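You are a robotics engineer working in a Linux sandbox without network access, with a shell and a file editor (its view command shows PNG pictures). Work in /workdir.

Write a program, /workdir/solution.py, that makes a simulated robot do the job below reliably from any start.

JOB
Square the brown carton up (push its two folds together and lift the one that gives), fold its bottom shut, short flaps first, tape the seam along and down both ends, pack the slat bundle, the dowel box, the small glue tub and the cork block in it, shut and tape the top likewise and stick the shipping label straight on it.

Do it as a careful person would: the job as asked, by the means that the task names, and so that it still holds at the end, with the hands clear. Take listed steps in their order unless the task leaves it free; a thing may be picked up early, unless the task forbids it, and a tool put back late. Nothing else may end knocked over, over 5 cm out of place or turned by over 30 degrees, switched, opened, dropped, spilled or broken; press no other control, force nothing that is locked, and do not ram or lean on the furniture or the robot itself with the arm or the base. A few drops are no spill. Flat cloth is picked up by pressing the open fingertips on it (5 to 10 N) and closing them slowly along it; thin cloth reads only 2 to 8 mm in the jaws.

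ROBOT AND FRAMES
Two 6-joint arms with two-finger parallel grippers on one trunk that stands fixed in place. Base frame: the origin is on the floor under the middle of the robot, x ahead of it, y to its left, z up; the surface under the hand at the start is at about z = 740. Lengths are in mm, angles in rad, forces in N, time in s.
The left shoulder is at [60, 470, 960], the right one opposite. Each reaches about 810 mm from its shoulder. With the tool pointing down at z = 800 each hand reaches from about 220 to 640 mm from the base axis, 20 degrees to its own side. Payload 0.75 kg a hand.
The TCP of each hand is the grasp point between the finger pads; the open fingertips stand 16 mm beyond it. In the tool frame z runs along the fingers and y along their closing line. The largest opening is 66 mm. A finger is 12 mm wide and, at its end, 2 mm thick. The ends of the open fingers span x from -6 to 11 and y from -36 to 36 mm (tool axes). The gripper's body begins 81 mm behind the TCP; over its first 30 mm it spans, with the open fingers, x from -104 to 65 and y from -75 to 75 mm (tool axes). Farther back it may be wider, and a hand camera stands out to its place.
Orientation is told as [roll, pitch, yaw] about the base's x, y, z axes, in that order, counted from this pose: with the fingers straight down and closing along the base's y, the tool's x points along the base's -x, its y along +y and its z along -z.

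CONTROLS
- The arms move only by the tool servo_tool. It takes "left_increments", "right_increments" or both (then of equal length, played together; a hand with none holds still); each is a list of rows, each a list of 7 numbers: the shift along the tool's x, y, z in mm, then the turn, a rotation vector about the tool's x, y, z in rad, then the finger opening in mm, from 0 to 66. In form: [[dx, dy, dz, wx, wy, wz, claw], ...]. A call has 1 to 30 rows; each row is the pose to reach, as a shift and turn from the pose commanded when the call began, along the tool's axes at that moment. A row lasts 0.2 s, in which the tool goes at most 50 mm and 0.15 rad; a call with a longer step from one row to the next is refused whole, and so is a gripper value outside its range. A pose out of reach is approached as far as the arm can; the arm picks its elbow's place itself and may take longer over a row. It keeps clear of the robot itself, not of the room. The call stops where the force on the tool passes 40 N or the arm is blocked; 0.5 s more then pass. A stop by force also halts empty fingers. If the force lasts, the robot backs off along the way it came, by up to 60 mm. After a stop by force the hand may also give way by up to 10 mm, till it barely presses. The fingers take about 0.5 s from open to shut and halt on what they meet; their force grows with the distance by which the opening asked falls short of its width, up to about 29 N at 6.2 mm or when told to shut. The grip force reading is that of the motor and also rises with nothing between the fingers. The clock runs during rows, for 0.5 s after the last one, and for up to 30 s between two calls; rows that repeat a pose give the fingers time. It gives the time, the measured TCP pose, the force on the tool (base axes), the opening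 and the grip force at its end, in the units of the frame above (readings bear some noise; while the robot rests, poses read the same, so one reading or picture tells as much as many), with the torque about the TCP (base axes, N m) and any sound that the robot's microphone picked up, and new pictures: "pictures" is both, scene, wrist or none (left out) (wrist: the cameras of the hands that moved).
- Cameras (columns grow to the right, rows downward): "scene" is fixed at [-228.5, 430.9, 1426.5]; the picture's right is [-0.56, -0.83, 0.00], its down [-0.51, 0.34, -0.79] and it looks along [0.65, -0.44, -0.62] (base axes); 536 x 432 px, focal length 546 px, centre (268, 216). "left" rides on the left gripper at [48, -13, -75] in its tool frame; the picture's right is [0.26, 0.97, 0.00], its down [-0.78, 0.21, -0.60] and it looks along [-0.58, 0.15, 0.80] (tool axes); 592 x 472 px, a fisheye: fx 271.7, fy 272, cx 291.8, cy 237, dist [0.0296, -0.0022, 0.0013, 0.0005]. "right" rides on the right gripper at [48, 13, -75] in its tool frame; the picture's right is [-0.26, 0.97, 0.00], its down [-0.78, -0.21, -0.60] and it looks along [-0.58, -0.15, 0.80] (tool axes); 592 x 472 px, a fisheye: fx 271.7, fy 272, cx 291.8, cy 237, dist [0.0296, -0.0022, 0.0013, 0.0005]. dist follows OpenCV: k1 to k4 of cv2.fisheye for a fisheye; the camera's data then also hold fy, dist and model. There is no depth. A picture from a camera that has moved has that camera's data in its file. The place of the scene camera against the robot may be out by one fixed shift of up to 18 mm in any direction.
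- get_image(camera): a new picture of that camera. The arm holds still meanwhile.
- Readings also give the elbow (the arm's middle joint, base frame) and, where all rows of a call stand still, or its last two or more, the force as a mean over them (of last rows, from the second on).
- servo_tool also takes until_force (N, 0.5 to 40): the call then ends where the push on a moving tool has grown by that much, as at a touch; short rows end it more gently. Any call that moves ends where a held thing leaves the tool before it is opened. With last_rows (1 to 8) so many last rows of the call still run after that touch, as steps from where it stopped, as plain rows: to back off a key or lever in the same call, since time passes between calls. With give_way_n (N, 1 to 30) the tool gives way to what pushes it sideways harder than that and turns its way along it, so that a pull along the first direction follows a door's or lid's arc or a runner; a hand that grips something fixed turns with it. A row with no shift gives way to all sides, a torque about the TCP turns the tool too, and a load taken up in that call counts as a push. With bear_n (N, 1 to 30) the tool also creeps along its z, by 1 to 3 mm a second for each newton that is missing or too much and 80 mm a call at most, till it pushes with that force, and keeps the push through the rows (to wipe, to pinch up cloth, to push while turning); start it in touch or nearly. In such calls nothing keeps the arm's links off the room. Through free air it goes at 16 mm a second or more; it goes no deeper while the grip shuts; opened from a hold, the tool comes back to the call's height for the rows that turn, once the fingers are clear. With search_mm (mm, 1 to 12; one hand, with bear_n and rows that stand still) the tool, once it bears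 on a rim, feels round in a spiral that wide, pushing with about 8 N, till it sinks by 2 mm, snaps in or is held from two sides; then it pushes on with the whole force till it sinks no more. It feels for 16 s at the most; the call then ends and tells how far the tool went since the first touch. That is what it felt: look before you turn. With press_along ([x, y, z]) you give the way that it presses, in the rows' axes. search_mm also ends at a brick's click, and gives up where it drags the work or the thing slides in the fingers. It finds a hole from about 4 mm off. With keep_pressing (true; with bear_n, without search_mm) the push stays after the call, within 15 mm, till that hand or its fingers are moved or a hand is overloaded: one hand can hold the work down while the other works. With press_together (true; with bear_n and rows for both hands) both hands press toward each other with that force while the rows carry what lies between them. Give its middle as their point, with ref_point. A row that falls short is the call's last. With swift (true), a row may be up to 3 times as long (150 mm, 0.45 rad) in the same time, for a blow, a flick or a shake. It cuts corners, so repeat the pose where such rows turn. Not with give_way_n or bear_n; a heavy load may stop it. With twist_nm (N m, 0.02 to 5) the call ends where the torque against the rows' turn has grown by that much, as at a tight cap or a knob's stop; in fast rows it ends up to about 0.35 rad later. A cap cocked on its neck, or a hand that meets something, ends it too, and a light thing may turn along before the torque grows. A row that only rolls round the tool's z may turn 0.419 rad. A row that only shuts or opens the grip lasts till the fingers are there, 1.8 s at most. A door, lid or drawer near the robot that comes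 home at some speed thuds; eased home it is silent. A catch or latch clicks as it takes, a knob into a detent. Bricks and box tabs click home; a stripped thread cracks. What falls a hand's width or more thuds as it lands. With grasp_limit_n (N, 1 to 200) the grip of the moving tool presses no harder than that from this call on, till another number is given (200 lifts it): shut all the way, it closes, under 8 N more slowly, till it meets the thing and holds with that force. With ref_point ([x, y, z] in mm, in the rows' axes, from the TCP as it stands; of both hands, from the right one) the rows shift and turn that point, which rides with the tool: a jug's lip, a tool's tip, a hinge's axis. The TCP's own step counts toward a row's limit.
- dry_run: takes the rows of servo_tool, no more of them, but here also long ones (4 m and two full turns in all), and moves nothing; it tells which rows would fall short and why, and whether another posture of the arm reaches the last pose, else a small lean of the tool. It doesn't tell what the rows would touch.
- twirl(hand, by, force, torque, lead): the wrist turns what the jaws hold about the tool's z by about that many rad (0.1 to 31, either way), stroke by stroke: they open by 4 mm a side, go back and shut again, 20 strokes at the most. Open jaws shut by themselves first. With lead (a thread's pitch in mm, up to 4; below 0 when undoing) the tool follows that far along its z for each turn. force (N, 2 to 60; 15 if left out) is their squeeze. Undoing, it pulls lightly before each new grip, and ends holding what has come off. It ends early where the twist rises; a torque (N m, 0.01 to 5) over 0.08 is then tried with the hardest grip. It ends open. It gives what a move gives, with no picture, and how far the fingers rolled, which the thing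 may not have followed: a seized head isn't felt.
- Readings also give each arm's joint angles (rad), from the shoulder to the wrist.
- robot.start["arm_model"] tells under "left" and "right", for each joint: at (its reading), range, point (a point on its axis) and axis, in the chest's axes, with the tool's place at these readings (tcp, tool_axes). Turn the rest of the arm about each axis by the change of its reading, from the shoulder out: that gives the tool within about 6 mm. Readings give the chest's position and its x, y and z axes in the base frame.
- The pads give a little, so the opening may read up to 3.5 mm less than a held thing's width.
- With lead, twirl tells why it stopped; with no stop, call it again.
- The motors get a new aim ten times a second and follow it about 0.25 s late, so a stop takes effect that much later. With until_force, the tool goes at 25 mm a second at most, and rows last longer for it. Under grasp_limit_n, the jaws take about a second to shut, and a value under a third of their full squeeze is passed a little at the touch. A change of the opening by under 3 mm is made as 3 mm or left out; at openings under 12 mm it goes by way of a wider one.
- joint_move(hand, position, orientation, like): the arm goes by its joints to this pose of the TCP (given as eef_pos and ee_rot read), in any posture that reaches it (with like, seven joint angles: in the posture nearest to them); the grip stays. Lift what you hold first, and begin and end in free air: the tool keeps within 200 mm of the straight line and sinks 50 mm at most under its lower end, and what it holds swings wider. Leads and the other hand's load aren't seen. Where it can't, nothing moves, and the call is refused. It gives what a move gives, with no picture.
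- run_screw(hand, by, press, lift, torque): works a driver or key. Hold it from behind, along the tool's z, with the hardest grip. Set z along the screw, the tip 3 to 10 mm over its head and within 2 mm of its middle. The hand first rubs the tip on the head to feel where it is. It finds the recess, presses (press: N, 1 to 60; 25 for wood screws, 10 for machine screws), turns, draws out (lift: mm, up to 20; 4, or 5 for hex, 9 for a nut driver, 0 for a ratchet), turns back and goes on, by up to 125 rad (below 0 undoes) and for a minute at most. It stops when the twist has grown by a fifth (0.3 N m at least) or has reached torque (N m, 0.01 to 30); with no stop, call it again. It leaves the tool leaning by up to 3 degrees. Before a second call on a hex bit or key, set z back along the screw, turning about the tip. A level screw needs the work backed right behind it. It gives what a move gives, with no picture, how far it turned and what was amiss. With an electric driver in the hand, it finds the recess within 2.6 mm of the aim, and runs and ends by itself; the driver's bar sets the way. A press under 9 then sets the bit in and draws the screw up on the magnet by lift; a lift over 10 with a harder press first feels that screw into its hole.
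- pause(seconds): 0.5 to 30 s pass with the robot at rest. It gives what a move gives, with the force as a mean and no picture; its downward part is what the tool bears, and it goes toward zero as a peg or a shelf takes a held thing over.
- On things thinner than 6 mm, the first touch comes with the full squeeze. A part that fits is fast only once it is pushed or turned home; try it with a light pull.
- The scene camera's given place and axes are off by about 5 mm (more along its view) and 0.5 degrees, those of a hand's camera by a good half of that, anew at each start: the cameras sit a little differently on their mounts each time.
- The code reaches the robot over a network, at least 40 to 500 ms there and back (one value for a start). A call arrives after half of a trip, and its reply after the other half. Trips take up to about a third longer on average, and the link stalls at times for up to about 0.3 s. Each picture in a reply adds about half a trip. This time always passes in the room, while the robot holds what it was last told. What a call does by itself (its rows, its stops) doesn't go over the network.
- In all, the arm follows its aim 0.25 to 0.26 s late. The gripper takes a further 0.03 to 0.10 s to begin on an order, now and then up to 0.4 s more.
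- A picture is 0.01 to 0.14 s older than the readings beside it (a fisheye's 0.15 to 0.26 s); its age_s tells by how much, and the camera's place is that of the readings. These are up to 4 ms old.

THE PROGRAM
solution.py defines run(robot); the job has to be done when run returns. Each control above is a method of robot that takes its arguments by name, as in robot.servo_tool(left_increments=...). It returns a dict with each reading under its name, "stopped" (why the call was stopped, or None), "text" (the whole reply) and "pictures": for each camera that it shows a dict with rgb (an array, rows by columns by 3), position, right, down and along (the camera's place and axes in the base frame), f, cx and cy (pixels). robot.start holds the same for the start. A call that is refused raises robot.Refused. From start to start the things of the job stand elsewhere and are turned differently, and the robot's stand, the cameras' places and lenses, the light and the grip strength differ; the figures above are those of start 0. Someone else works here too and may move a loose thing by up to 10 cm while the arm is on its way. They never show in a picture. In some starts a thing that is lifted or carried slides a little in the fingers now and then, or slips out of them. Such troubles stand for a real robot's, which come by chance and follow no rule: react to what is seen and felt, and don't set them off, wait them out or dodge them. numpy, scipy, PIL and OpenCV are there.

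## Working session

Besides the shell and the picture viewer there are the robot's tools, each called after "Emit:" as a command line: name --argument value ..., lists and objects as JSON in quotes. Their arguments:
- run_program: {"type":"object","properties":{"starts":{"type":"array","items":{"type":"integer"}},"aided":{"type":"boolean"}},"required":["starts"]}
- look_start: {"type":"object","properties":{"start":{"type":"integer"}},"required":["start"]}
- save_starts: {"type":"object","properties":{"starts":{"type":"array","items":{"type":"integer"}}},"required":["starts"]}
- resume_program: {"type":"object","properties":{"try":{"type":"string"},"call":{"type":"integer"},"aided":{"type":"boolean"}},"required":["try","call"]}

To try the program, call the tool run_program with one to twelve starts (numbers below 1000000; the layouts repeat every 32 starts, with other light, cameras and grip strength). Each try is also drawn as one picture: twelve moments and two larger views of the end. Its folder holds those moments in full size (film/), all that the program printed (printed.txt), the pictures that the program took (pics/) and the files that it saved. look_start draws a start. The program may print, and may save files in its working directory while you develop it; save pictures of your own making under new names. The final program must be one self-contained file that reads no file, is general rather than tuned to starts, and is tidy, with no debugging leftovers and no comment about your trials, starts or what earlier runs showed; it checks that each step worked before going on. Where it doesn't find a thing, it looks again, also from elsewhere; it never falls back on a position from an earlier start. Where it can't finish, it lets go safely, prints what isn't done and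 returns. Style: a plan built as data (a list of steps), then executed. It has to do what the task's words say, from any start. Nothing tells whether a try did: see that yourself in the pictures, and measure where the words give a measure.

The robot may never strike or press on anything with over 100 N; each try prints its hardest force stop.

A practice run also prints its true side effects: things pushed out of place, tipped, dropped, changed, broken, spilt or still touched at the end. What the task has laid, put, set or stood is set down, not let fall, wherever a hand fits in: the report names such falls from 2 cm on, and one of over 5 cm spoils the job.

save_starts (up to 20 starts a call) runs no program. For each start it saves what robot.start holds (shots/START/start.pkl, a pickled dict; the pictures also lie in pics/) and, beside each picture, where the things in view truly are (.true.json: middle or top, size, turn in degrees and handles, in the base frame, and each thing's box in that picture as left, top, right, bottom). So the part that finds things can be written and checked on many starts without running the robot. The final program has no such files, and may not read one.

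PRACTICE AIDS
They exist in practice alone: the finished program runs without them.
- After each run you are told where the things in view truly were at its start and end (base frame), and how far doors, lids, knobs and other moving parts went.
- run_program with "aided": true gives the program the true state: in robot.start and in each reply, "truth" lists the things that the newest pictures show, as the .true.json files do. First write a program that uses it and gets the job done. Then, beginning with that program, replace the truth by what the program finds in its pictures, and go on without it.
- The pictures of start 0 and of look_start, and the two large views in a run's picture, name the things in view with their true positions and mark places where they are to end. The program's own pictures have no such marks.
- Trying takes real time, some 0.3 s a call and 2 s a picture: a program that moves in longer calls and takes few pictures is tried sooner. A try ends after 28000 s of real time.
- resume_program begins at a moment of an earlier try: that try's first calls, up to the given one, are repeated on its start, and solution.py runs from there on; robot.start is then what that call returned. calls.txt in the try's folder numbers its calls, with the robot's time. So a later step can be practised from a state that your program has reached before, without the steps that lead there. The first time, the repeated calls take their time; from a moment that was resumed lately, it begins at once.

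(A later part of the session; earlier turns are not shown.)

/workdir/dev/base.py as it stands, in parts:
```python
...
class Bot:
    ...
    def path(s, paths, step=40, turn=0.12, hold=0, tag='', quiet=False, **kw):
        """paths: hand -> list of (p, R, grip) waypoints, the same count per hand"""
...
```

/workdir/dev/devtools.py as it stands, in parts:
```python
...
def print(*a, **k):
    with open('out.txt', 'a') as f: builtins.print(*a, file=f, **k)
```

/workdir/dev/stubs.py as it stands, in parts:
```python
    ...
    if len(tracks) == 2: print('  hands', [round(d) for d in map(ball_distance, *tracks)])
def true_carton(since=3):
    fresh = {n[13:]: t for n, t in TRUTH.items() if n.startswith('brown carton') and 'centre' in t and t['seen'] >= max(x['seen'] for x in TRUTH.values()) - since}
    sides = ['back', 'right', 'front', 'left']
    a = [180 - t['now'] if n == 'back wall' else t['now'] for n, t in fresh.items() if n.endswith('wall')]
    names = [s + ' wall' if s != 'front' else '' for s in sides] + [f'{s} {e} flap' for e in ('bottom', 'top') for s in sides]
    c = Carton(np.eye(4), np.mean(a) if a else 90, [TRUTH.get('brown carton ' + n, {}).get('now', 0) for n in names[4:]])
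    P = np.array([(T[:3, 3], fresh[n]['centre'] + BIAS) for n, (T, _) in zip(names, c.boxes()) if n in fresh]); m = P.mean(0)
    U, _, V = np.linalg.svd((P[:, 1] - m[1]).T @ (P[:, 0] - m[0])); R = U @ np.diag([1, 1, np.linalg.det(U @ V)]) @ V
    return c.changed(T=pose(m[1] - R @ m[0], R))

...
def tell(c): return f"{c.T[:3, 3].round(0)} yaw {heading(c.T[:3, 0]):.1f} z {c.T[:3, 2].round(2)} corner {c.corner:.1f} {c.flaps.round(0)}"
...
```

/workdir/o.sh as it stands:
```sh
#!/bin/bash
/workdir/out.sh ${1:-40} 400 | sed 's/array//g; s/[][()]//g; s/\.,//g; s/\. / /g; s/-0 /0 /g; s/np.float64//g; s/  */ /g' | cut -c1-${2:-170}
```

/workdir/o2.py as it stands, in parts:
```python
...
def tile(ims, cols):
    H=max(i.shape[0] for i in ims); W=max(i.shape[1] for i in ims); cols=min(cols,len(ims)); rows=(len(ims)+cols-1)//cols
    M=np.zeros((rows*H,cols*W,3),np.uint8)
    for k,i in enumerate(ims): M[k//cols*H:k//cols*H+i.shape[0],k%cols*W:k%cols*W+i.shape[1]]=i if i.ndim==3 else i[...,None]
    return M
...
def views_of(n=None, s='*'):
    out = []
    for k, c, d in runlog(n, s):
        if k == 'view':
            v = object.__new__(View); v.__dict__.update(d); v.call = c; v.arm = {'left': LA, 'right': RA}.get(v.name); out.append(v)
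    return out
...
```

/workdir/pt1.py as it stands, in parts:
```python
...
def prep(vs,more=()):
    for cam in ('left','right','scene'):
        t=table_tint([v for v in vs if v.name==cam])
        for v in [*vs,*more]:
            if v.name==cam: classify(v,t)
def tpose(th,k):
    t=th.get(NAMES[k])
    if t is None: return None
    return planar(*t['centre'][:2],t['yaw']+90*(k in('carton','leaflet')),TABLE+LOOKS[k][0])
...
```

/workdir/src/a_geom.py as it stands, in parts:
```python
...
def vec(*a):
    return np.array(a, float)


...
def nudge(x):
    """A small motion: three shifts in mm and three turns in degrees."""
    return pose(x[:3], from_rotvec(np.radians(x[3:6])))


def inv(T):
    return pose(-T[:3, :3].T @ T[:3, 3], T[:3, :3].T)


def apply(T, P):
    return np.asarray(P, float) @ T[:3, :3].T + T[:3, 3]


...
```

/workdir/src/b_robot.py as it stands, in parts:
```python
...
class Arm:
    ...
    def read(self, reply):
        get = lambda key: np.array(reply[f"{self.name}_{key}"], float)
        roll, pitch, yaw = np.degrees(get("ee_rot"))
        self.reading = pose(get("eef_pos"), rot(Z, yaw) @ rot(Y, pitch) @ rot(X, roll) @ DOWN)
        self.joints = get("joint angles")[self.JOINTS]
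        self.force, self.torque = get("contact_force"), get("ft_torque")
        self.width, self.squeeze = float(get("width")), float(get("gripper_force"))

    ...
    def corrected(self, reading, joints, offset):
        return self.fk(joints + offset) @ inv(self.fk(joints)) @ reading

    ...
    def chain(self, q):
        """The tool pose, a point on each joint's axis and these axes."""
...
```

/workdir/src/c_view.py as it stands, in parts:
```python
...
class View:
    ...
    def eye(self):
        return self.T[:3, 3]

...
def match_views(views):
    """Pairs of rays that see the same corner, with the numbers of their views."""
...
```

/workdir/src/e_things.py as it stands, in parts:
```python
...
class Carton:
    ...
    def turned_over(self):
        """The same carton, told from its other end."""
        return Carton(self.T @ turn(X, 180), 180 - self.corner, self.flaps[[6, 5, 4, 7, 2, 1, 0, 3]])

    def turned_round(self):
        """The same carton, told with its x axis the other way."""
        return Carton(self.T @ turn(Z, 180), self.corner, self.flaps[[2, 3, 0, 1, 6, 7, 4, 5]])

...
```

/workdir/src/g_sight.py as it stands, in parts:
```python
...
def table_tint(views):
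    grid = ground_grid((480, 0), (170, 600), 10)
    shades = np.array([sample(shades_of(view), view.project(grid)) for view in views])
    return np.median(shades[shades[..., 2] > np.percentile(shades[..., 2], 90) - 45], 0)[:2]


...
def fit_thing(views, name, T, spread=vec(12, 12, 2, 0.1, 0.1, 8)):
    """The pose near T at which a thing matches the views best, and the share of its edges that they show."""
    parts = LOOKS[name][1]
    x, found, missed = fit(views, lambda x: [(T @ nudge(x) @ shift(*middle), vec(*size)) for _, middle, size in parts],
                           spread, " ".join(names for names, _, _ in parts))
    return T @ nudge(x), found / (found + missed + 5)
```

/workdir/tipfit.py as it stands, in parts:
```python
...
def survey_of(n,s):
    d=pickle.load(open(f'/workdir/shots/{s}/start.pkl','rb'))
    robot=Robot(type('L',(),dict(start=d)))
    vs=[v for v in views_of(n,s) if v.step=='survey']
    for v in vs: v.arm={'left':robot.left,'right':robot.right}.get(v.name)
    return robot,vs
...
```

View /workdir/v/a.png

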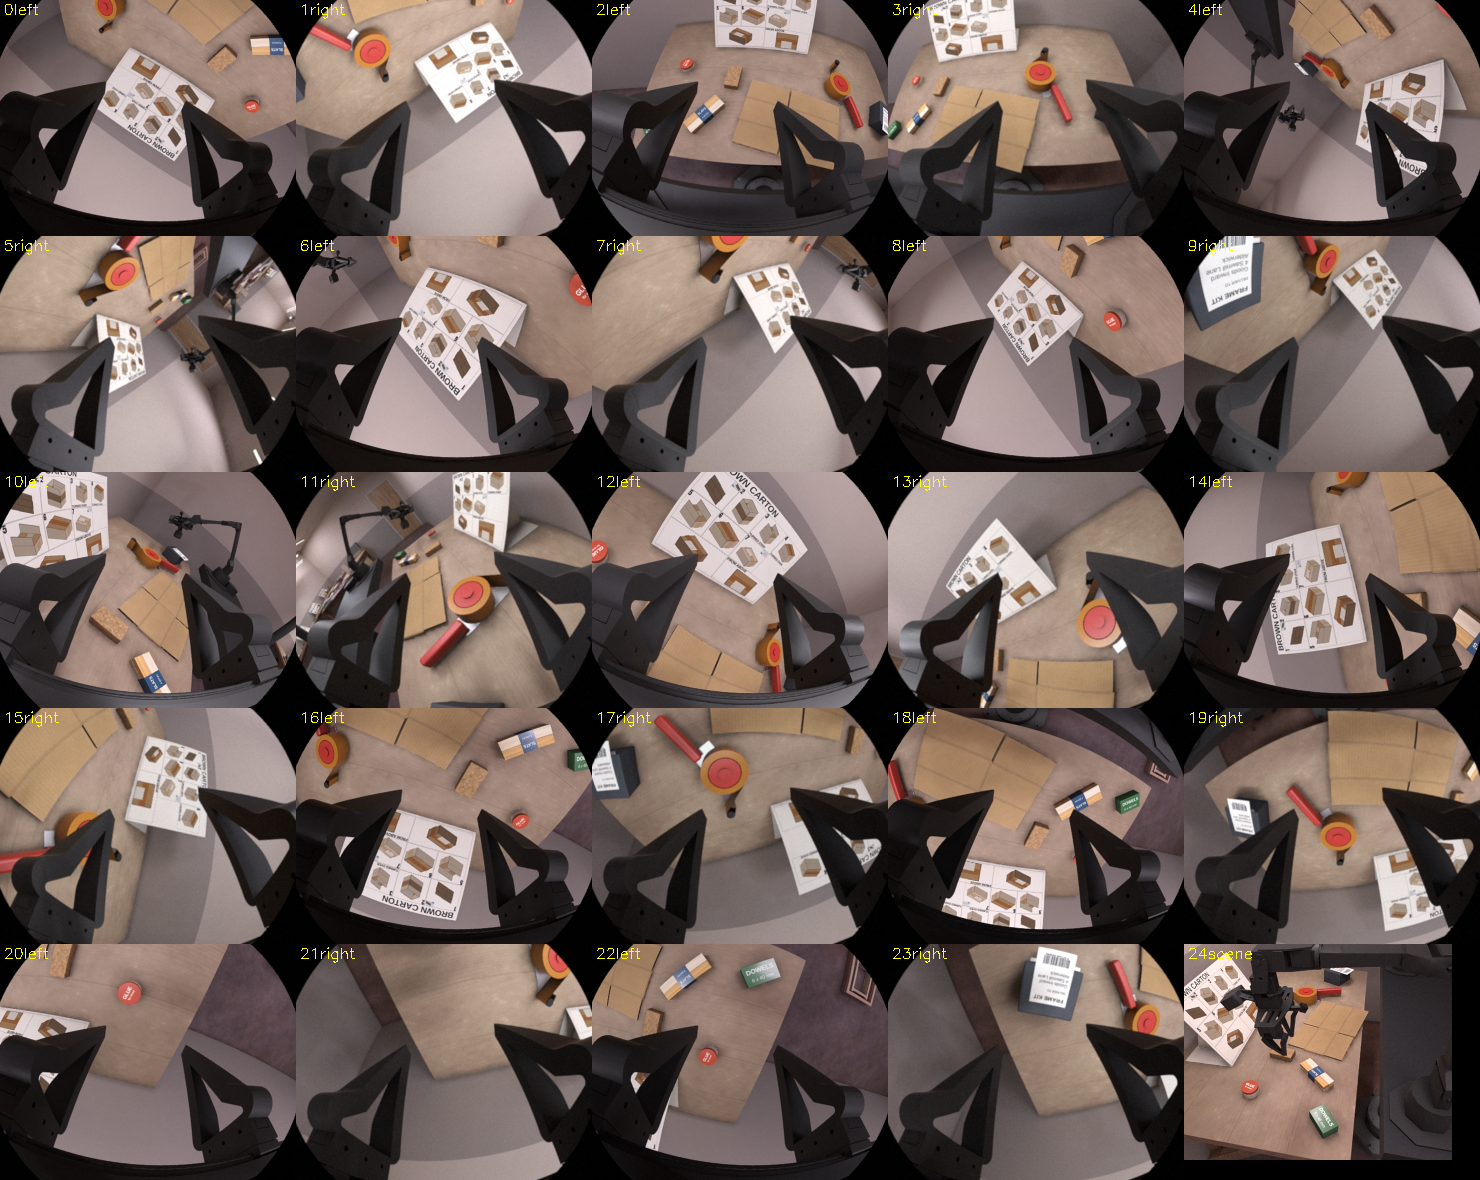

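```bash
cd /workdir && for s in 0 2 5 9 19; do grep -A2 '^cal' runs/082_start$s/out.txt | tr -d '\n' | sed 's/  */ /g' | cut -c1-330; echo; grep touch runs/082_start$s/out.txt; done; cat plane.py; cat py
```

```text
cal [-0.19 -0.26 -0.02 0.1 -0.11 0.07 1.55 -0.46 1.6 0.36 0.17 0.12 0.12 -0.18 -0.1 -0.1 -0.24 0.39 2.41 1.98 -2.51 0.25 0.22 0.13 -4.48 7.57 2.95 0.09 0.01 -0.19] [1442 1216 882 894 208 321 601 712 644 639 415 534 1091 1075 1126 1064 751 321 1121 651 125 93 148 32 440] 0.19082379085499687CK survey call 42 t=69 pick 5.9 {'left':

  touch 4.069477178249144 2.2963967567930688
cal [-1.01 -0.33 -0.45 1.27 2.45 1.17 0.79 0.6 -7.74 -0.13 0.02 -0.01 1.08 -0.28 -0.45 -1.23 -1.18 1.8 -5.9 -0.06 2.89 0.2 -0.12 0. 9.63 10.31 -8.02 -0.09 -0.48 -0.23] [ 951 652 756 526 352 173 859 282 785 315 533 283 1023 372 954 598 952 138 744 233 193 20 92 63 297] 0.22341097153424785CK survey call 42 t=68 pick 8.8 {'left': (

  touch 3.8076991474815713 6.260952745886197
cal [-0.48 0.49 -0.12 0.09 1.43 1.48 1.38 -0.05 -3.66 -0.21 -0.18 -0.15 0.55 0.39 0.21 -0.76 -0.97 -3.45 0.47 0.82 4.61 -0.25 0.05 0.01 6.1 -4.78 13.24 0.22 -0.12 0.22] [1336 848 873 733 455 228 1290 284 1033 280 749 278 1452 431 1304 690 1402 179 1250 339 189 54 232 45 512] 0.17983475213419833CK survey call 42 t=80 pick 6.3 {'l

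  touch 6.486135522626682 -0.44080136911388834
cal [-1.87 -0.08 -0.18 4.42 1.72 -2.84 -1.09 -1.67 0.13 0.21 -0.12 -0.05 0.66 -0.08 -0.05 -0.96 0.31 -0.13 -1.23 1.88 -4.16 -0.03 -0.18 -0.1 2.97 9.88 5.53 -0.37 0.49 -0.06] [527 805 580 544 209 205 242 471 235 468 180 325 426 731 467 631 278 475 367 516 127 93 45 31 304] 0.3153561689620756CK survey call 42 t=65 pick 4.1 {'left'

  touch 2.443176838873569 1.2203844816829807
cal [-0.18 -0.1 0.03 2.04 -1.24 -5.25 -0.69 1.82 -3.45 0.01 -0.26 -0.13 -0.88 0.08 -0.21 0.59 1.91 0.06 1.51 0.23 0.28 0.09 -0.09 -0.12 2.97 0.79 7.46 -0.16 0.07 0.35] [1049 1005 767 805 252 247 277 488 365 620 358 380 480 856 784 754 354 550 639 785 67 124 125 73 132] 0.20216298705609015CK survey call 42 t=75 pick 8.5 {'left': 

  touch -0.29465170015407693 2.003601539173996
from tipfit import *
def tri(vs,m):
    i,j,a,b=m; T=np.array([v.T for v in vs]); a=np.einsum('nij,nj->ni',T[i,:3,:3],a); b=np.einsum('nij,nj->ni',T[j,:3,:3],b); base=T[j,:3,3]-T[i,:3,3]
    n=np.cross(a,b); t=(np.cross(base,b)*n).sum(1)/(n*n).sum(1); ok=(norm(n)>.3)&(abs((base*unit(n)).sum(1))<1.5)
    return T[i,:3,3]+a*t[:,None],ok
if __name__=='__main__':
  for s in (0,2,5,9,19):
    robot,vs=survey_of(82,s); m=match_views(vs); pickle.dump(m,open(f'/tmp/m{s}.pkl','wb'))
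    P,ok=tri(vs,m); ok&=abs(P[:,2]-740)<7; nm=np.array([v.name for v in vs])
    print(s,len(P),robot.link.start['chest position'],robot.link.start['chest axes'][0],[ (a.fk(a.joints)-a.reading)[:3,3].round(1) for a in robot.arms])
    for a,b in (('left','left'),('right','right'),('left','right')):
        k=ok&(((nm[m[0]]==a)&(nm[m[1]]==b))|((nm[m[0]]==b)&(nm[m[1]]==a))); print('  ',a,b,k.sum(),k.any() and (np.percentile(P[k,2],(25,50,75)).round(1),P[k,:2].mean(0).round()),end='')
    print()
    th=vs[-1].truth; P,ok=tri(vs,m)
    for n in ('shipping label','dowel box','small glue tub','slat bundle','cork block'):
        c=th[n]['centre']; top=c[2]+th[n]['size'][2]/2; k=ok&(norm(P[:,:2]-c[:2])<(50 if 'lab' in n else 24))&(abs(P[:,2]-top)<12)
        print('  ',n[:5],k.sum(),k.any() and np.median(P[k,2]-top).round(1),end='')
    print()
#!/bin/bash
cd /workdir; PYTHONPATH=$PYTHONPATH:/workdir exec python3 "$@"
```

```bash
cd /workdir && ./py plane.py | sed 's/array//g; s/np.float64//g'; ./py pt1.py
```

```text
0 9721 [0.1, -0.1, 960.0] [1.0, 0.0004, 0.0] [([ 0. , -0.3,  0. ]), ([-0.1, -0. , -0.5])]
   left left 12 (([741.6, 742.1, 743.2]), ([578., 373.]))   right right 26 (([741.4, 742.8, 743.9]), ([ 655., -256.]))   left right 10 (([739.7, 742. , 746. ]), ([686., -69.]))
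   shipp 23 3.5   dowel 16 0.6   small 59 2.2   slat  87 1.5   cork  24 2.2
2 7190 [0.1, 0.1, 960.1] [1.0, 0.0, 0.0] [([-0.4, -0.3, -0.2]), ([ 0.4,  0. , -0.1])]
   left left 9 (([741.7, 742.7, 744.2]), ([584., 449.]))   right right 1 (([741.7, 741.7, 741.7]), ([373., 304.]))   left right 0 False
   shipp 56 4.8   dowel 0 False   small 32 5.9   slat  17 3.3   cork  29 4.6
5 9775 [-0.1, -0.2, 959.9] [1.0, 0.0, 0.0] [([0. , 0. , 0.3]), ([ 0.3,  0.1, -0.4])]
   left left 48 (([740.1, 742.9, 744.2]), ([686., 275.]))   right right 35 (([735.4, 736.5, 740.9]), ([ 581., -129.]))   left right 46 (([736.8, 741. , 741.9]), ([715., 148.]))
   shipp 62 -3.5   dowel 7 -2.6   small 19 -6.7   slat  32 -3.3   cork  58 -4.8
9 6086 [-0.2, 0.0, 959.9] [1.0, 0.0, 0.0] [([ 0.1, -0. ,  0.2]), ([-0.2,  0. , -0.1])]
   left left 19 (([738.6, 739.3, 740.5]), ([602., 121.]))   right right 1 (([737.9, 737.9, 737.9]), ([ 868., -281.]))   left right 8 (([741.6, 742.6, 743.8]), ([601.,  70.]))
   shipp 9 1.4   dowel 20 -2.8   small 8 0.9   slat  53 -0.7   cork  68 -1.2
19 7585 [0.1, -0.2, 959.9] [1.0, 0.0004, 0.0] [([ 0.1, -0.4,  0.4]), ([-0. , -0.3, -0.1])]
   left left 18 (([738.7, 739.2, 740. ]), ([587., 253.]))   right right 9 (([743.7, 744. , 745.3]), ([625.,  17.]))   left right 1 (([746.4, 746.4, 746.4]), ([634.,   8.]))
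   shipp 59 2.4   dowel 5 -0.0   small 80 -0.0   slat  41 -0.3   cork  83 -0.6
0 1.5
  leaflet  [0.46 0.4  0.38] 0.46 [-94.8  -8.4   4.3] -0.1 0.3s 0.1s
  carton   [0.79 0.79 0.55] 0.57 [2.3 0.9 0.7] 0.6 0.4s 0.2s
  gun      [0.61 0.42 0.42] 0.70 [3.4 1.7 0.7] 0.9 0.9s 0.2s
  label    [0.8  0.54 0.35] 0.43 [ 3.1 -0.   0.8] 0.3 0.7s 0.1s
  slat     [0.69 0.44 0.43] 0.65 [1.3 1.  1.2] -0.5 0.6s 0.2s
  dowel    [0.58 0.19 0.13] 0.61 [0.3 0.7 0.6] -0.2 0.3s 0.1s
  tub      [0.71 0.5  0.43] 0.85 [0.9 1.1 0.5] 50.8 0.3s 0.1s
  cork     [0.82 0.46 0.46] 0.62 [0.6 1.6 0.9] 0.4 0.3s 0.1s
2 1.4
  leaflet  [0.48 0.43 0.4 ] 0.48 [-97.2   5.8   8.1] 0.8 0.4s 0.1s
  carton   [0.85 0.84 0.55] 0.56 [-0.3  1.4  3.6] 1.4 0.4s 0.1s
  gun      [0.66 0.5  0.5 ] 0.73 [4.1 5.7 5.2] 1.1 1.0s 0.2s
  label    [0.79 0.56 0.38] 0.34 [6.6 3.9 4.7] 0.3 0.7s 0.1s
  slat     [0.67 0.43 0.34] 0.56 [-2.6  2.1  4.4] 0.2 0.6s 0.1s
  dowel    [0.36 0.06 0.05] 0.17 [  5.5 -23.6   8.2] -61.3 0.3s 0.1s
  tub      [0.73 0.52 0.48] 0.74 [-3.3  4.7  2.3] 16.8 0.3s 0.1s
  cork     [0.73 0.48 0.46] 0.66 [-1.8  4.1  5. ] 1.2 0.3s 0.1s
5 1.4
  leaflet  [0.41 0.37 0.35] 0.46 [-70.8  12.1  -4.3] -179.5 0.3s 0.2s
  carton   [0.85 0.85 0.62] 0.61 [-5.   2.6 -4.1] 0.6 0.5s 0.2s
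  gun      [0.64 0.48 0.48] 0.77 [ 0.3  4.6 -5.6] 0.4 1.1s 0.2s
  label    [0.8  0.55 0.34] 0.42 [ 0.2  3.1 -5.9] 0.4 0.6s 0.2s
  slat     [0.57 0.44 0.38] 0.57 [-5.7  3.4 -3.3] 0.0 0.6s 0.1s
  dowel    [0.76 0.21 0.21] 0.65 [-6.6  2.5 -3.5] 0.2 0.3s 0.1s
  tub      [0.61 0.49 0.46] 0.78 [-4.   4.1 -6.9] 76.7 0.3s 0.1s
  cork     [0.78 0.57 0.48] 0.69 [-4.6  5.3 -6.2] -0.2 0.3s 0.1s
9 1.4
  leaflet  [0.44 0.39 0.36] 0.44 [-96.   -0.9   1. ] 0.1 0.4s 0.2s
  carton   [0.87 0.87 0.62] 0.56 [-1.2  0.2 -0.2] 0.5 0.5s 0.2s
  gun      [0.56 0.34 0.34] 0.61 [1.9 3.2 0.5] 1.2 1.0s 0.2s
  label    [0.78 0.55 0.38] 0.39 [0.3 2.6 1.1] 0.3 0.6s 0.1s
  slat     [0.55 0.46 0.43] 0.65 [-2.4 -1.4  0.8] 0.8 0.5s 0.1s
  dowel    [0.35 0.13 0.13] 0.66 [-4.6 -0.4 -1.1] -0.5 0.3s 0.1s
  tub      [0.61 0.46 0.42] 0.71 [-4.   1.7 -1.7] -80.9 0.3s 0.1s
  cork     [0.67 0.46 0.43] 0.64 [-3.1  1.8 -0.1] 0.2 0.3s 0.1s
19 1.6
  leaflet  [0.52 0.45 0.44] 0.46 [-98.   -6.8   2.3] -0.2 0.4s 0.2s
  carton   [0.87 0.87 0.59] 0.63 [-0.3 -4.1 -1.4] -0.3 0.5s 0.1s
  gun      [0.72 0.47 0.46] 0.69 [-2.  -3.9 -1. ] 0.2 1.0s 0.2s
  label    [0.79 0.52 0.35] 0.42 [-6.1 -5.9 -0.6] -1.1 0.6s 0.1s
  slat     [0.66 0.5  0.38] 0.67 [ 1.8 -4.5 -0.8] -0.8 0.6s 0.2s
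  dowel    [0.45 0.21 0.13] 0.65 [ 3.9 -4.6 -1. ] -0.4 0.3s 0.1s
  tub      [0.69 0.46 0.43] 0.89 [ 1.  -5.1 -2.1] 52.2 0.3s 0.1s
  cork     [0.78 0.5  0.47] 0.76 [ 3.  -3.  -1.8] -1.0 0.3s 0.1s
```

```bash
cd /workdir && ls /tmp/m*.pkl && cat > cal5.py <<'E'
from pt1 import *
def grav(arm,q):
    T, points, dirs = arm.chain(q)
    masses = ((1, 0.8, 0.3 * points[1] + 0.7 * points[2]), (2, 0.73, 0.37 * points[2] + 0.63 * points[4]),(5, 0.7, apply(T, (-10, 0, -110))))
    w = np.zeros(6)
    for last, kg, centre in masses:
        lever = (centre - points)[:last + 1]
        w[:last + 1] += 0.00981 * kg * (lever[:, 0] * dirs[:last + 1, 1] - lever[:, 1] * dirs[:last + 1, 0])
    return w
def cal(robot,views,m,js,cm=(2,2,4,.25,.25,.25),flex=[1e-3]*6,wt=4):
    first, second, rays_a, rays_b = m
    spread = np.r_[np.tile([*js,*cm,*flex], 2), 12, 12, 12, 0.5, 0.5, 0.5]
    for v in views:
        if v.arm: v.g=grav(v.arm,v.joints)
    def place(view, x):
        if view.arm is None: return robot.scene_pose @ nudge(x[36:])
        y = x[:18] if view.arm is robot.left else x[18:36]
        return view.arm.corrected(view.reading, view.joints, np.radians(y[:6]+y[12:]*view.g)) @ nudge(y[6:12])
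    def misses(x):
        T = np.array([place(view, x) for view in views])
        a = np.einsum("nij,nj->ni", T[first, :3, :3], rays_a); b = np.einsum("nij,nj->ni", T[second, :3, :3], rays_b)
        base = T[first, :3, 3] - T[second, :3, 3]; na, nb = np.cross(base, a), np.cross(base, b)
        return 272 * (na * b).sum(1) / np.sqrt((na ** 2 + nb ** 2).sum(1) + 1)
    x = np.zeros(len(spread))
    for scale in (20, 10, 5, 3, 2, 1.2, 0.8, 0.6, 0.5, 0.5, 0.5, 0.5):
        miss = misses(x)
        J = np.array([misses(x + 0.01 * e) - miss if s>2e-3 else 0*miss for e,s in zip(np.eye(len(x)),spread)]).T / 0.01
        JW = J.T / (scale ** 2 + miss ** 2) / wt
        A=JW @ J + np.diag(spread ** -2.0)
        x -= np.linalg.solve(A, JW @ miss + x / spread ** 2)
    for view in views: view.T = place(view, x)
    return x,np.median(abs(miss)),np.sqrt(np.diag(np.linalg.inv(A)))
def errs(vs):
    th=vs[-1].truth; E=[]
    for k in ('carton','gun','label','slat','tub','cork'):
        G=tpose(th,k)
        if G is not None: T,_=fit_thing(vs,k,G,vec(12,12,8,.1,.1,8)); E.append((T-G)[:3,3])
    E=np.array(E); return E.mean(0).round(1),E.std(0).round(1)
if __name__=='__main__':
  for s in eval(sys.argv[1]):
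    r,vs=survey_of(82,s); prep(vs)
    f=f'/tmp/m{s}.pkl'
    if not os.path.exists(f): pickle.dump(match_views(vs),open(f,'wb'))
    m=pickle.load(open(f,'rb'))
    for name,kw in (('base',dict(js=(1,1,1,3,2,3))),('tight',dict(js=(1,.1,.15,3,2,3),wt=16)),('flex',dict(js=(1,1,1,3,2,3),flex=(1e-3,.2,.2,1,1,3))),('cm',dict(js=(1,1,1,3,2,3),cm=(1.5,1.5,3,.15,.15,.15),wt=16))):
        x,md,sd=cal(r,vs,m,**kw); print(s,name,round(md,3),*errs(vs),x[:3],x[18:21],*((x[13:18],x[31:36]) if name=='flex' else ()))
    print(sd[:12])
E
(OMP_NUM_THREADS=1 ./py cal5.py 0,2,5 > /tmp/a.txt & OMP_NUM_THREADS=1 ./py cal5.py 9,19 > /tmp/b.txt; wait; cat /tmp/a.txt /tmp/b.txt | sed 's/  */ /g')
```

```text
/tmp/m0.pkl
/tmp/m19.pkl
/tmp/m2.pkl
/tmp/m5.pkl
/tmp/m9.pkl
0 base 0.191 [1.9 1.1 0.8] [1.1 0.6 0.2] [-0.19 -0.26 -0.02] [ 0.12 -0.18 -0.1 ]
0 tight 0.192 [2.1 1. 0.3] [1. 0.6 0.2] [-0.2 -0.16 -0.08] [ 0.11 -0.12 -0.12]
0 flex 0.183 [1.7 1.1 1.7] [1.1 0.5 0.2] [-0.18 -0.5 0.22] [ 0.13 -0.23 -0.14] [ 0.01 -0.04 -0.12 0.01 -0.44] [-0. 0.01 -0.03 -0.03 -0.1 ]
0 cm 0.192 [1.9 1.1 0.8] [1. 0.5 0.2] [-0.18 -0.25 -0.03] [ 0.12 -0.19 -0.1 ]
[0.05 0.07 0.06 0.01 0.02 0.15 0.36 0.33 0.28 0.04 0.09 0.12]
2 base 0.223 [0.4 3.6 4.2] [3.6 1.5 1. ] [-1.01 -0.33 -0.45] [ 1.08 -0.28 -0.45]
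2 tight 0.245 [0.2 3.5 3.3] [3.5 1.6 1.1] [-0.97 -0.22 -0.44] [ 1.05 -0.19 -0.41]
2 flex 0.2 [0.6 4.7 2.8] [3.6 1.5 0.9] [-1.16 -0.05 -0.59] [ 1.11 -0.27 -0.25] [-0.01 0.01 0.19 -0.01 0.22] [ 0.01 -0.05 -0.07 -0.05 -0.65]
2 cm 0.225 [0.2 3.5 4.4] [3.4 1.6 1.1] [-0.96 -0.34 -0.45] [ 1.07 -0.31 -0.41]
[0.09 0.06 0.05 0.01 0.02 0.16 0.4 0.33 0.3 0.04 0.1 0.12]
5 base 0.18 [-3.1 3.9 -5.3] [2.5 0.9 1.2] [-0.48 0.49 -0.12] [0.55 0.39 0.21]
5 tight 0.197 [-3.6 3.6 -4. ] [2.4 0.8 1.1] [-0.44 0.31 -0.04] [0.57 0.2 0.3 ]
5 flex 0.177 [-3.5 3.6 -4.6] [2.3 0.8 1.1] [-0.42 0.38 -0.28] [0.57 0.2 0.25] [0. 0.06 0.01 0.02 0.93] [ 0.01 0.02 -0.06 -0.03 0.11]
5 cm 0.181 [-3. 3.8 -5.4] [2.5 0.9 1.2] [-0.48 0.49 -0.12] [0.54 0.4 0.2 ]
[0.08 0.06 0.05 0.01 0.02 0.15 0.36 0.29 0.25 0.03 0.09 0.12]
9 base 0.315 [-1.4 1.4 0.1] [2. 1.5 0.9] [-1.87 -0.08 -0.18] [ 0.66 -0.08 -0.05]
9 tight 0.317 [-1.5 1.4 -0.3] [2.1 1.5 0.9] [-1.88 -0.06 -0.16] [ 0.67 -0.04 -0.05]
9 flex 0.234 [-0.9 0.6 -0.2] [2.1 1.5 0.8] [-1.81 0.13 -0.45] [ 0.58 0.3 -0.34] [-0.01 0.05 -0.34 -0.39 0.05] [-0.03 0.02 0.2 0.06 0.86]
9 cm 0.318 [-1.5 1.4 0.1] [2.1 1.6 0.8] [-1.87 -0.08 -0.18] [ 0.67 -0.08 -0.05]
[0.07 0.11 0.1 0.03 0.03 0.16 0.43 0.48 0.47 0.06 0.1 0.12]
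19 base 0.202 [-0.4 -4.4 -1.3] [3. 0.9 0.5] [-0.18 -0.1 0.03] [-0.88 0.08 -0.21]
19 tight 0.205 [-0.5 -4.6 -1.4] [3. 0.9 0.5] [-0.17 -0.06 -0. ] [-0.89 0.04 -0.16]
19 flex 0.199 [-1. -4.5 -0.7] [3.1 0.8 0.5] [-0.11 -0.23 -0.02] [-0.87 -0.09 -0.09] [ 0.01 0.04 -0.04 -0.03 0.5 ] [ 0.01 -0.01 0.04 -0.02 0.63]
19 cm 0.206 [-0.4 -4.5 -1.3] [2.9 0.9 0.5] [-0.17 -0.12 0.04] [-0.88 0.09 -0.22]
[0.05 0.08 0.07 0.02 0.03 0.16 0.41 0.41 0.36 0.05 0.1 0.12]
```

```bash
cd /workdir && cat > pt2d.py <<'E'
"""collect observe groups with truth -> /tmp/groups.pkl"""
from pt1 import *
src=open('/workdir/dev/stubs.py').read(); TRUTH={}; exec(src[src.index('def true_carton'):src.index('def rel')])
def groups(n,s):
    global BIAS
    BIAS={15:vec(0,-5,2),2:vec(.4,3,3.6),9:vec(-1,1,0),0:vec(2,1,1),5:vec(-4,3,-4),19:vec(0,-4,-1)}[s]
    vs=[v for v in views_of(n,s) if getattr(v,'step','')!='survey']; out=[]; cur=[]
    for v in vs+[None]:
        if cur and (v is None or v.call!=cur[-1].call+1 or v.name in [w.name for w in cur]):
            TRUTH.clear(); TRUTH.update(cur[-1].truth)
            try:
                if len(cur)>1: out.append((cur,true_carton(len(cur)-1)))
            except Exception as e: pass
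            cur=[]
        cur.append(v)
    return out
if __name__=='__main__':
    G=[]
    for n,s in [(82,2),(82,9),(82,19)]+[(n,15) for n in (64,65,68,69,71,74,75,76,77)]:
        sv=survey_of(82,s)[1] if s!=15 else views_of(8,15)
        tints={c:table_tint([v for v in sv if v.name==c]) for c in ('left','right','scene')}
        for vs,c in groups(n,s):
            if c.T[2,2]<-.5: c=c.turned_over()
            if abs(c.T[2,2])>.5 and c.T[0,0]<0: c=c.turned_round()
            print(len(G),n,s,vs[-1].call,getattr(vs[-1],'step',''),''.join(v.name[0] for v in vs),tell(c).replace('. ',' ').replace('  ',' '))
            G.append(([dict({k:x for k,x in vars(v).items() if k not in('arm','truth')},tint=tints[v.name]) for v in vs],vars(c)))
    pickle.dump(G,open('/tmp/groups.pkl','wb'))
E
./py pt2d.py | sed 's/-0 /0 /g; s/  */ /g; s/[][]//g' | cut -c1-130
```

```text
0 82 2 50 square_up slr 388 22 750. yaw -103.7 z -0.97 0.24 0  corner 2.0  0 0 0 0 0 0 0 0.
1 82 2 61 square_up slr 386 23 763. yaw -104.0 z -0.97 0.24 0  corner 12.0  0 0 0 0 0 0 0 0.
2 82 2 66 square_up lr 382 -50 823. yaw -108.3 z -0.95 0.31 0  corner 89.4  0 0 0 0 0 0 0 0.
3 82 2 70 square_up lr 389 -10 800. yaw -105.2 z -0.97 0.26 0  corner 135.0  0 0 0 0 0 0 0 0.
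4 82 2 75 square_up slr 360 -97 822. yaw -104.8 z -0.97 0.26 0  corner 85.1  0 0 0 0 0 0 0 0.
5 82 2 84 looks slr 360 -97 822. yaw -104.8 z -0.97 0.25 0  corner 85.1  0 0 0 0 0 0 0 0.
6 82 2 97 stand_up slr 383 -54 902. yaw -33.4 z  0.01 -0.05 1  corner 82.8 -2 0 0 0 0 0 0 0.
7 82 2 105 stand_up slr 392 -58 865. yaw -33.2 z 0 0 1. corner 82.9 -2 0 0 0 0 0 0 0.
8 82 2 113 looks2 slr 392 -58 865. yaw -33.2 z 0 0 1. corner 82.9 -2 0 0 0 0 0 1 0.
9 82 9 49 square_up slr  512 -111 746. yaw -92.2 z -1 0.04 0  corner 2.0  0 0 0 0 0 0 0 0.
10 82 9 63 square_up slr  508 -108 760. yaw -91.2 z -1 0.02 0  corner 12.8  0 0 0 0 0 0 0 0.
11 82 9 68 square_up lr  527 -148 834. yaw -100.9 z -0.98 0.19 0  corner 99.3  0 0 0 0 0 0 0 0.
12 82 9 72 square_up lr  528 -112 796. yaw -96.3 z -0.99 0.11 0  corner 135.0  0 0 0 0 0 0 0 0.
13 82 9 77 square_up slr  513 -191 818. yaw -93.2 z -1 0.06 0  corner 83.9  0 0 0 0 0 0 0 0.
14 82 9 86 looks slr  513 -191 818. yaw -93.2 z -1 0.06 0  corner 83.9  0 0 0 0 0 0 0 0.
15 82 9 96 stand_up slr 385 -56 898. yaw -34.1 z -0.01 -0.04 1  corner 83.2 -2 0 0 0 0 0 0 0.
16 82 9 103 stand_up slr 393 -60 861. yaw -33.1 z 0 0 1. corner 83.2 -2 0 0 0 0 0 1 0.
17 82 9 110 looks2 slr 393 -60 861. yaw -33.1 z 0 0 1. corner 83.2 -2 0 0 0 0 0 1 0.
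18 82 19 51 square_up slr  311 -112 745. yaw -97.2 z -0.99 0.13 0  corner 2.0  0 0 0 0 0 0 0 0.
19 82 19 62 square_up slr  310 -104 758. yaw -96.8 z -0.99 0.12 0  corner 10.5  2 -2 0 0 0 0 0 0.
20 82 19 67 square_up lr  295 -240 746. yaw -93.2 z -1 0.06 0  corner 2.0  0 -2 1 -1 0 0 0 0.
21 82 19 71 square_up lr  295 -240 746. yaw -93.2 z -1 0.06 0  corner 2.0  0 -2 1 -1 0 0 0 0.
22 82 19 76 square_up slr  295 -240 746. yaw -93.2 z -1 0.06 0  corner 2.0  0 -2 1 -1 0 0 0 0.
23 82 19 86 looks slr  295 -240 746. yaw -93.2 z -1 0.06 0  corner 2.0  0 -2 1 -1 0 0 0 0.
24 64 15 109 slide_to_work slr 393 -70 863. yaw -32.2 z 0 0 1. corner 80.4 -1 0 0 0 0 0 0 0.
25 64 15 124 fold_short_flaps slr 396 -72 863. yaw -34.0 z 0 0 1. corner 87.5  -2 100 -1 55 1 0 0 0.
26 64 15 132 fold_long_flaps lr 409 -72 863. yaw -25.2 z  0 0 1. corner 87.4  30 100 -1 90 1 0 1 0.
27 65 15 122 fold_short_flaps slr 394 -70 863. yaw -34.7 z 0 0 1. corner 87.7 -2 94 -2 54 1 0 0 0.
28 65 15 130 fold_long_flaps lr 392 -70 863. yaw -33.6 z 0 0 1. corner 87.4 32 95 -1 90 -1 0 1 0.
29 65 15 134 fold_long_flaps slr 392 -71 863. yaw -33.6 z  0 0 1. corner 87.4 32 88 -1 90 -1 0 1 0.
30 65 15 140 fold_long_flaps lr 426 -54 863. yaw -12.1 z 0 0 1. corner 87.4 27 88 8 90 -2 0 1 0.
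31 65 15 144 fold_long_flaps lrs 444 -36 863. yaw -5.8 z 0 0 1. corner 87.4 26 88 2 91 6 0 0 0.
32 65 15 146 fold_long_flaps lr 444 -36 863. yaw -5.8 z 0 0 1. corner 87.4 26 88 2 91 6 0 0 0.
33 65 15 151 fold_long_flaps slr 439 -26 863. yaw -6.2 z  0 0 1. corner 87.6 14 88 1 70 3 0 -3 0.
34 68 15 130 fold_long_flaps lr 392 -72 863. yaw -33.8 z 0 0 1. corner 87.4 33 95 -1 94 0 0 1 0.
35 68 15 134 fold_long_flaps slr 392 -72 863. yaw -33.7 z 0 0 1. corner 87.4 33 88 -1 94 0 0 1 0.
36 68 15 143 fold_long_flaps lr 391 -73 863. yaw -33.6 z 0 0 1. corner 87.4 33 88 0 94 0 0 2 0.
37 68 15 149 fold_long_flaps lr 395 -70 863. yaw -33.0 z  0 0 1. corner 87.4 34 88 27 94 2 0 1 0.
38 68 15 152 fold_long_flaps lr 394 -71 863. yaw -33.1 z 0 0 1. corner 87.4 34 88 59 95 0 0 1 0.
39 68 15 155 fold_long_flaps lr 394 -71 863. yaw -33.0 z 0 0 1. corner 87.4 34 90 90 96 0 0 1 0.
40 68 15 159 fold_long_flaps lrs 394 -72 863. yaw -33.0 z 0 0 1. corner 87.4 34 90 90 96 0 0 1 0.
41 68 15 161 fold_long_flaps lr 394 -72 863. yaw -32.9 z 0 0 1. corner 87.4 34 90 90 96 0 0 1 0.
42 68 15 165 fold_long_flaps slr 392 -75 863. yaw -33.0 z 0 0 1. corner 87.4 13 90 90 90 -2 0 1 0.
43 69 15 130 fold_front_flap lr 392 -72 863. yaw -33.7 z 0 0 1. corner 87.4 32 95 -1 93 0 0 1 0.
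44 69 15 134 fold_front_flap slr 392 -72 863. yaw -33.4 z 0 0 1. corner 87.4 32 88 -1 93 0 0 1 0.
45 69 15 148 fold_front_flap slr 391 -73 863. yaw -33.5 z 0 0 1. corner 87.4 33 90 90 94 -1 0 2 0.
46 69 15 152 fold_front_flap slr 389 -76 863. yaw -33.5 z 0 0 1. corner 87.4 13 90 90 90 -3 0 5 0.
47 69 15 159 fold_back_flap lr 385 -82 863. yaw -33.6 z 0 0 1. corner 87.4 90 90 90 90 -3 0 10 0.
48 69 15 163 fold_back_flap slr 386 -80 863. yaw -33.5 z 0 0 1. corner 87.5 90 90 90 90 -1 0 8 0.
49 71 15 159 fold_back_flap lr 387 -79 863. yaw -33.5 z 0 0 1. corner 87.4 90 90 90 90 -3 0 8 0.
50 71 15 163 fold_back_flap slr 387 -78 863. yaw -33.5 z 0 0 1. corner 87.4 90 90 90 90 -2 0 7 0.
51 71 15 198 tape_seam lr 388 -74 863. yaw -33.3 z 0 0 1. corner 87.4 90 90 90 90 0 0 4 0.
52 71 15 210 tape_seam lr 389 -74 863. yaw -33.0 z  0 0 1. corner 87.4 90 90 90 90 1 0 4 0.
53 71 15 225 turn_over slr 389 -74 863. yaw -33.1 z 0 0 1. corner 87.4 90 90 90 90 1 0 2 0.
54 71 15 237 turn_over lr 404 -65 863. yaw -15.6 z  0 0 1. corner 87.4 90 90 90 90 1 0 1 -0.
55 71 15 240 turn_over lr 370 -61 864. yaw -14.9 z 0 0 1. corner 87.4 90 90 90 90 1 0 1 -0.
56 71 15 243 turn_over lr 302 -55 863. yaw -11.1 z 0 0 1. corner 87.4 90 90 90 90 1 0 3 -0.
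57 71 15 246 turn_over lr 292 -34 863. yaw -1.6 z 0 0 1. corner 87.4 90 90 90 90 1 0 3 -0.
58 74 15 225 turn_over slr 389 -73 863. yaw -32.7 z 0 0 1. corner 87.4 90 90 90 90 1 0 2 0.
59 74 15 233 turn_over rs 389 -72 863. yaw -32.9 z 0 0 1. corner 87.4 90 90 90 90 1 0 1 0.
60 74 15 236 turn_over rs 394 -58 910. yaw -30.1 z 0.01 0.02 1  corner 87.4 90 90 90 90 0 0 1 0.
61 74 15 239 turn_over rs 417 0 956. yaw -23.4 z 0.01 0.01 1  corner 87.4 90 90 90 90 0 0 1 0.
62 74 15 242 turn_over rs 396 11 942. yaw -20.1 z -0.79 0.35 0.5  corner 87.4 90 90 90 90 0 0 1 0.
63 74 15 245 turn_over rs 397 10 915. yaw 152.3 z -0.8 0.34 -0.5  corner 87.4 90 90 90 90 0 0 1 0.
64 74 15 248 turn_over rs 420 1 903. yaw -24.2 z 0 0.01 1  corner 92.6  0 0 1 0 90 90 90 90.
65 74 15 251 turn_over rs 385 26 837. yaw -25.7 z 0 0.01 1  corner 92.6  0 0 1 0 90 90 90 90.
66 74 15 254 turn_over lr 385 30 790. yaw -25.7 z 0 0.01 1  corner 92.6  0 0 1 0 90 90 90 90.
67 74 15 258 turn_over slr 386 31 789. yaw -26.1 z 0 0 1. corner 92.6  0 0 1 0 90 90 90 90.
68 74 15 276 p1 slr 386 31 789. yaw -26.1 z 0 0 1. corner 92.6  0 0 1 0 90 90 90 90.
69 74 15 305 p2 slr 387 35 789. yaw -27.0 z 0 0 1. corner 92.6  0 0 1 0 90 90 90 90.
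70 74 15 352 p3 slr 387 35 789. yaw -27.0 z 0 0 1. corner 92.6  0 0 1 0 90 90 90 90.
71 74 15 381 p4 slr 387 35 789. yaw -26.9 z  0 0 1. corner 92.6  0 0 1 0 90 90 90 90.
72 75 15 407 slide2 slr 392 -68 790. yaw -32.3 z 0 0 1. corner 92.6  0 0 -1 0 90 90 90 90.
73 75 15 419 short2 slr 393 -68 789. yaw -31.9 z  0 0 1. corner 92.6  0 95 -1 57 90 90 90 90.
74 75 15 426 front2 lr 392 -67 789. yaw -32.1 z 0 0 1. corner 92.6 33 97 -1 93 90 90 90 90.
75 75 15 430 front2 slr 392 -67 789. yaw -32.1 z 0 0 1. corner 92.6 33 81 -1 93 90 90 90 90.
76 75 15 441 front2 slr 420 -40 789. yaw -21.3 z 0 0 1. corner 92.1 36 83 2 94 90 90 90 90.
77 75 15 448 front2 slr 419 -38 789. yaw -20.7 z 0 0 1. corner 92.1 13 69 2 86 90 90 90 90.
78 75 15 455 back2 lr 427 -61 789. yaw -29.0 z 0 0 1. corner 92.1  9 60 1 90 90 90 90 90.
79 75 15 459 back2 slr 409 -75 789. yaw -19.4 z  0 0 1. corner 92.1  9 60 2 101 90 90 90 90.
80 76 15 425 tuck_front_flap lr 392 -65 789. yaw -33.4 z 0 0 1. corner 92.6  0 96 37 99 90 90 90 90.
81 76 15 429 tuck_front_flap slr 392 -65 789. yaw -33.4 z 0 0 1. corner 92.6  0 97 37 99 90 90 90 90.
82 76 15 434 tuck_front_flap slr 393 -64 789. yaw -33.9 z 0 0 1. corner 92.6  0 98 14 70 90 90 90 90.
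83 76 15 440 front2 lr 393 -64 789. yaw -34.4 z 0 0 1. corner 92.3 32 98 15 89 90 90 90 90.
84 76 15 444 front2 slr 393 -64 789. yaw -34.4 z 0 0 1. corner 92.3 32 87 15 89 90 90 90 90.
85 76 15 455 front2 slr 392 -64 789. yaw -33.6 z 0 0 1. corner 92.3 33 90 90 90 90 90 90 90.
86 76 15 459 front2 slr 392 -64 789. yaw -33.6 z 0 0 1. corner 92.3 16 90 90 90 90 90 90 90.
87 76 15 467 back2 lr 392 -64 789. yaw -33.6 z 0 0 1. corner 92.3 90 90 90 90 90 90 90 90.
88 76 15 471 back2 slr 392 -64 789. yaw -33.5 z 0 0 1. corner 92.3 90 90 90 90 90 90 90 90.
89 77 15 500 tape2 lr 391 -64 789. yaw -33.4 z 0 0 1. corner 92.3 90 90 90 90 90 90 90 90.
90 77 15 512 tape2 lr 391 -64 789. yaw -33.4 z 0 0 1. corner 92.3 90 90 90 90 90 90 90 90.
91 77 15 530 lpick lr 392 -63 790. yaw -33.5 z  0 -0.01 1  corner 92.3 90 90 90 90 90 90 90 90.
92 77 15 534 lpick lr 392 -63 790. yaw -33.5 z  0 -0.01 1  corner 92.3 90 90 90 90 90 90 90 90.
93 77 15 537 lpick lr 392 -63 790. yaw -33.5 z  0 -0.01 1  corner 92.3 90 90 90 90 90 90 90 90.
94 77 15 540 lpick lr 392 -63 790. yaw -33.5 z  0 -0.01 1  corner 92.3 90 90 90 90 90 90 90 90.
95 77 15 543 lpick lr 392 -63 790. yaw -33.5 z  0 -0.01 1  corner 92.3 90 90 90 90 90 90 90 90.
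96 77 15 546 lpick lr 392 -63 790. yaw -33.5 z  0 -0.01 1  corner 92.3 90 90 90 90 90 90 90 90.
97 77 15 549 lpick lr 392 -63 790. yaw -33.5 z  0 -0.01 1  corner 92.3 90 90 90 90 90 90 90 90.
```

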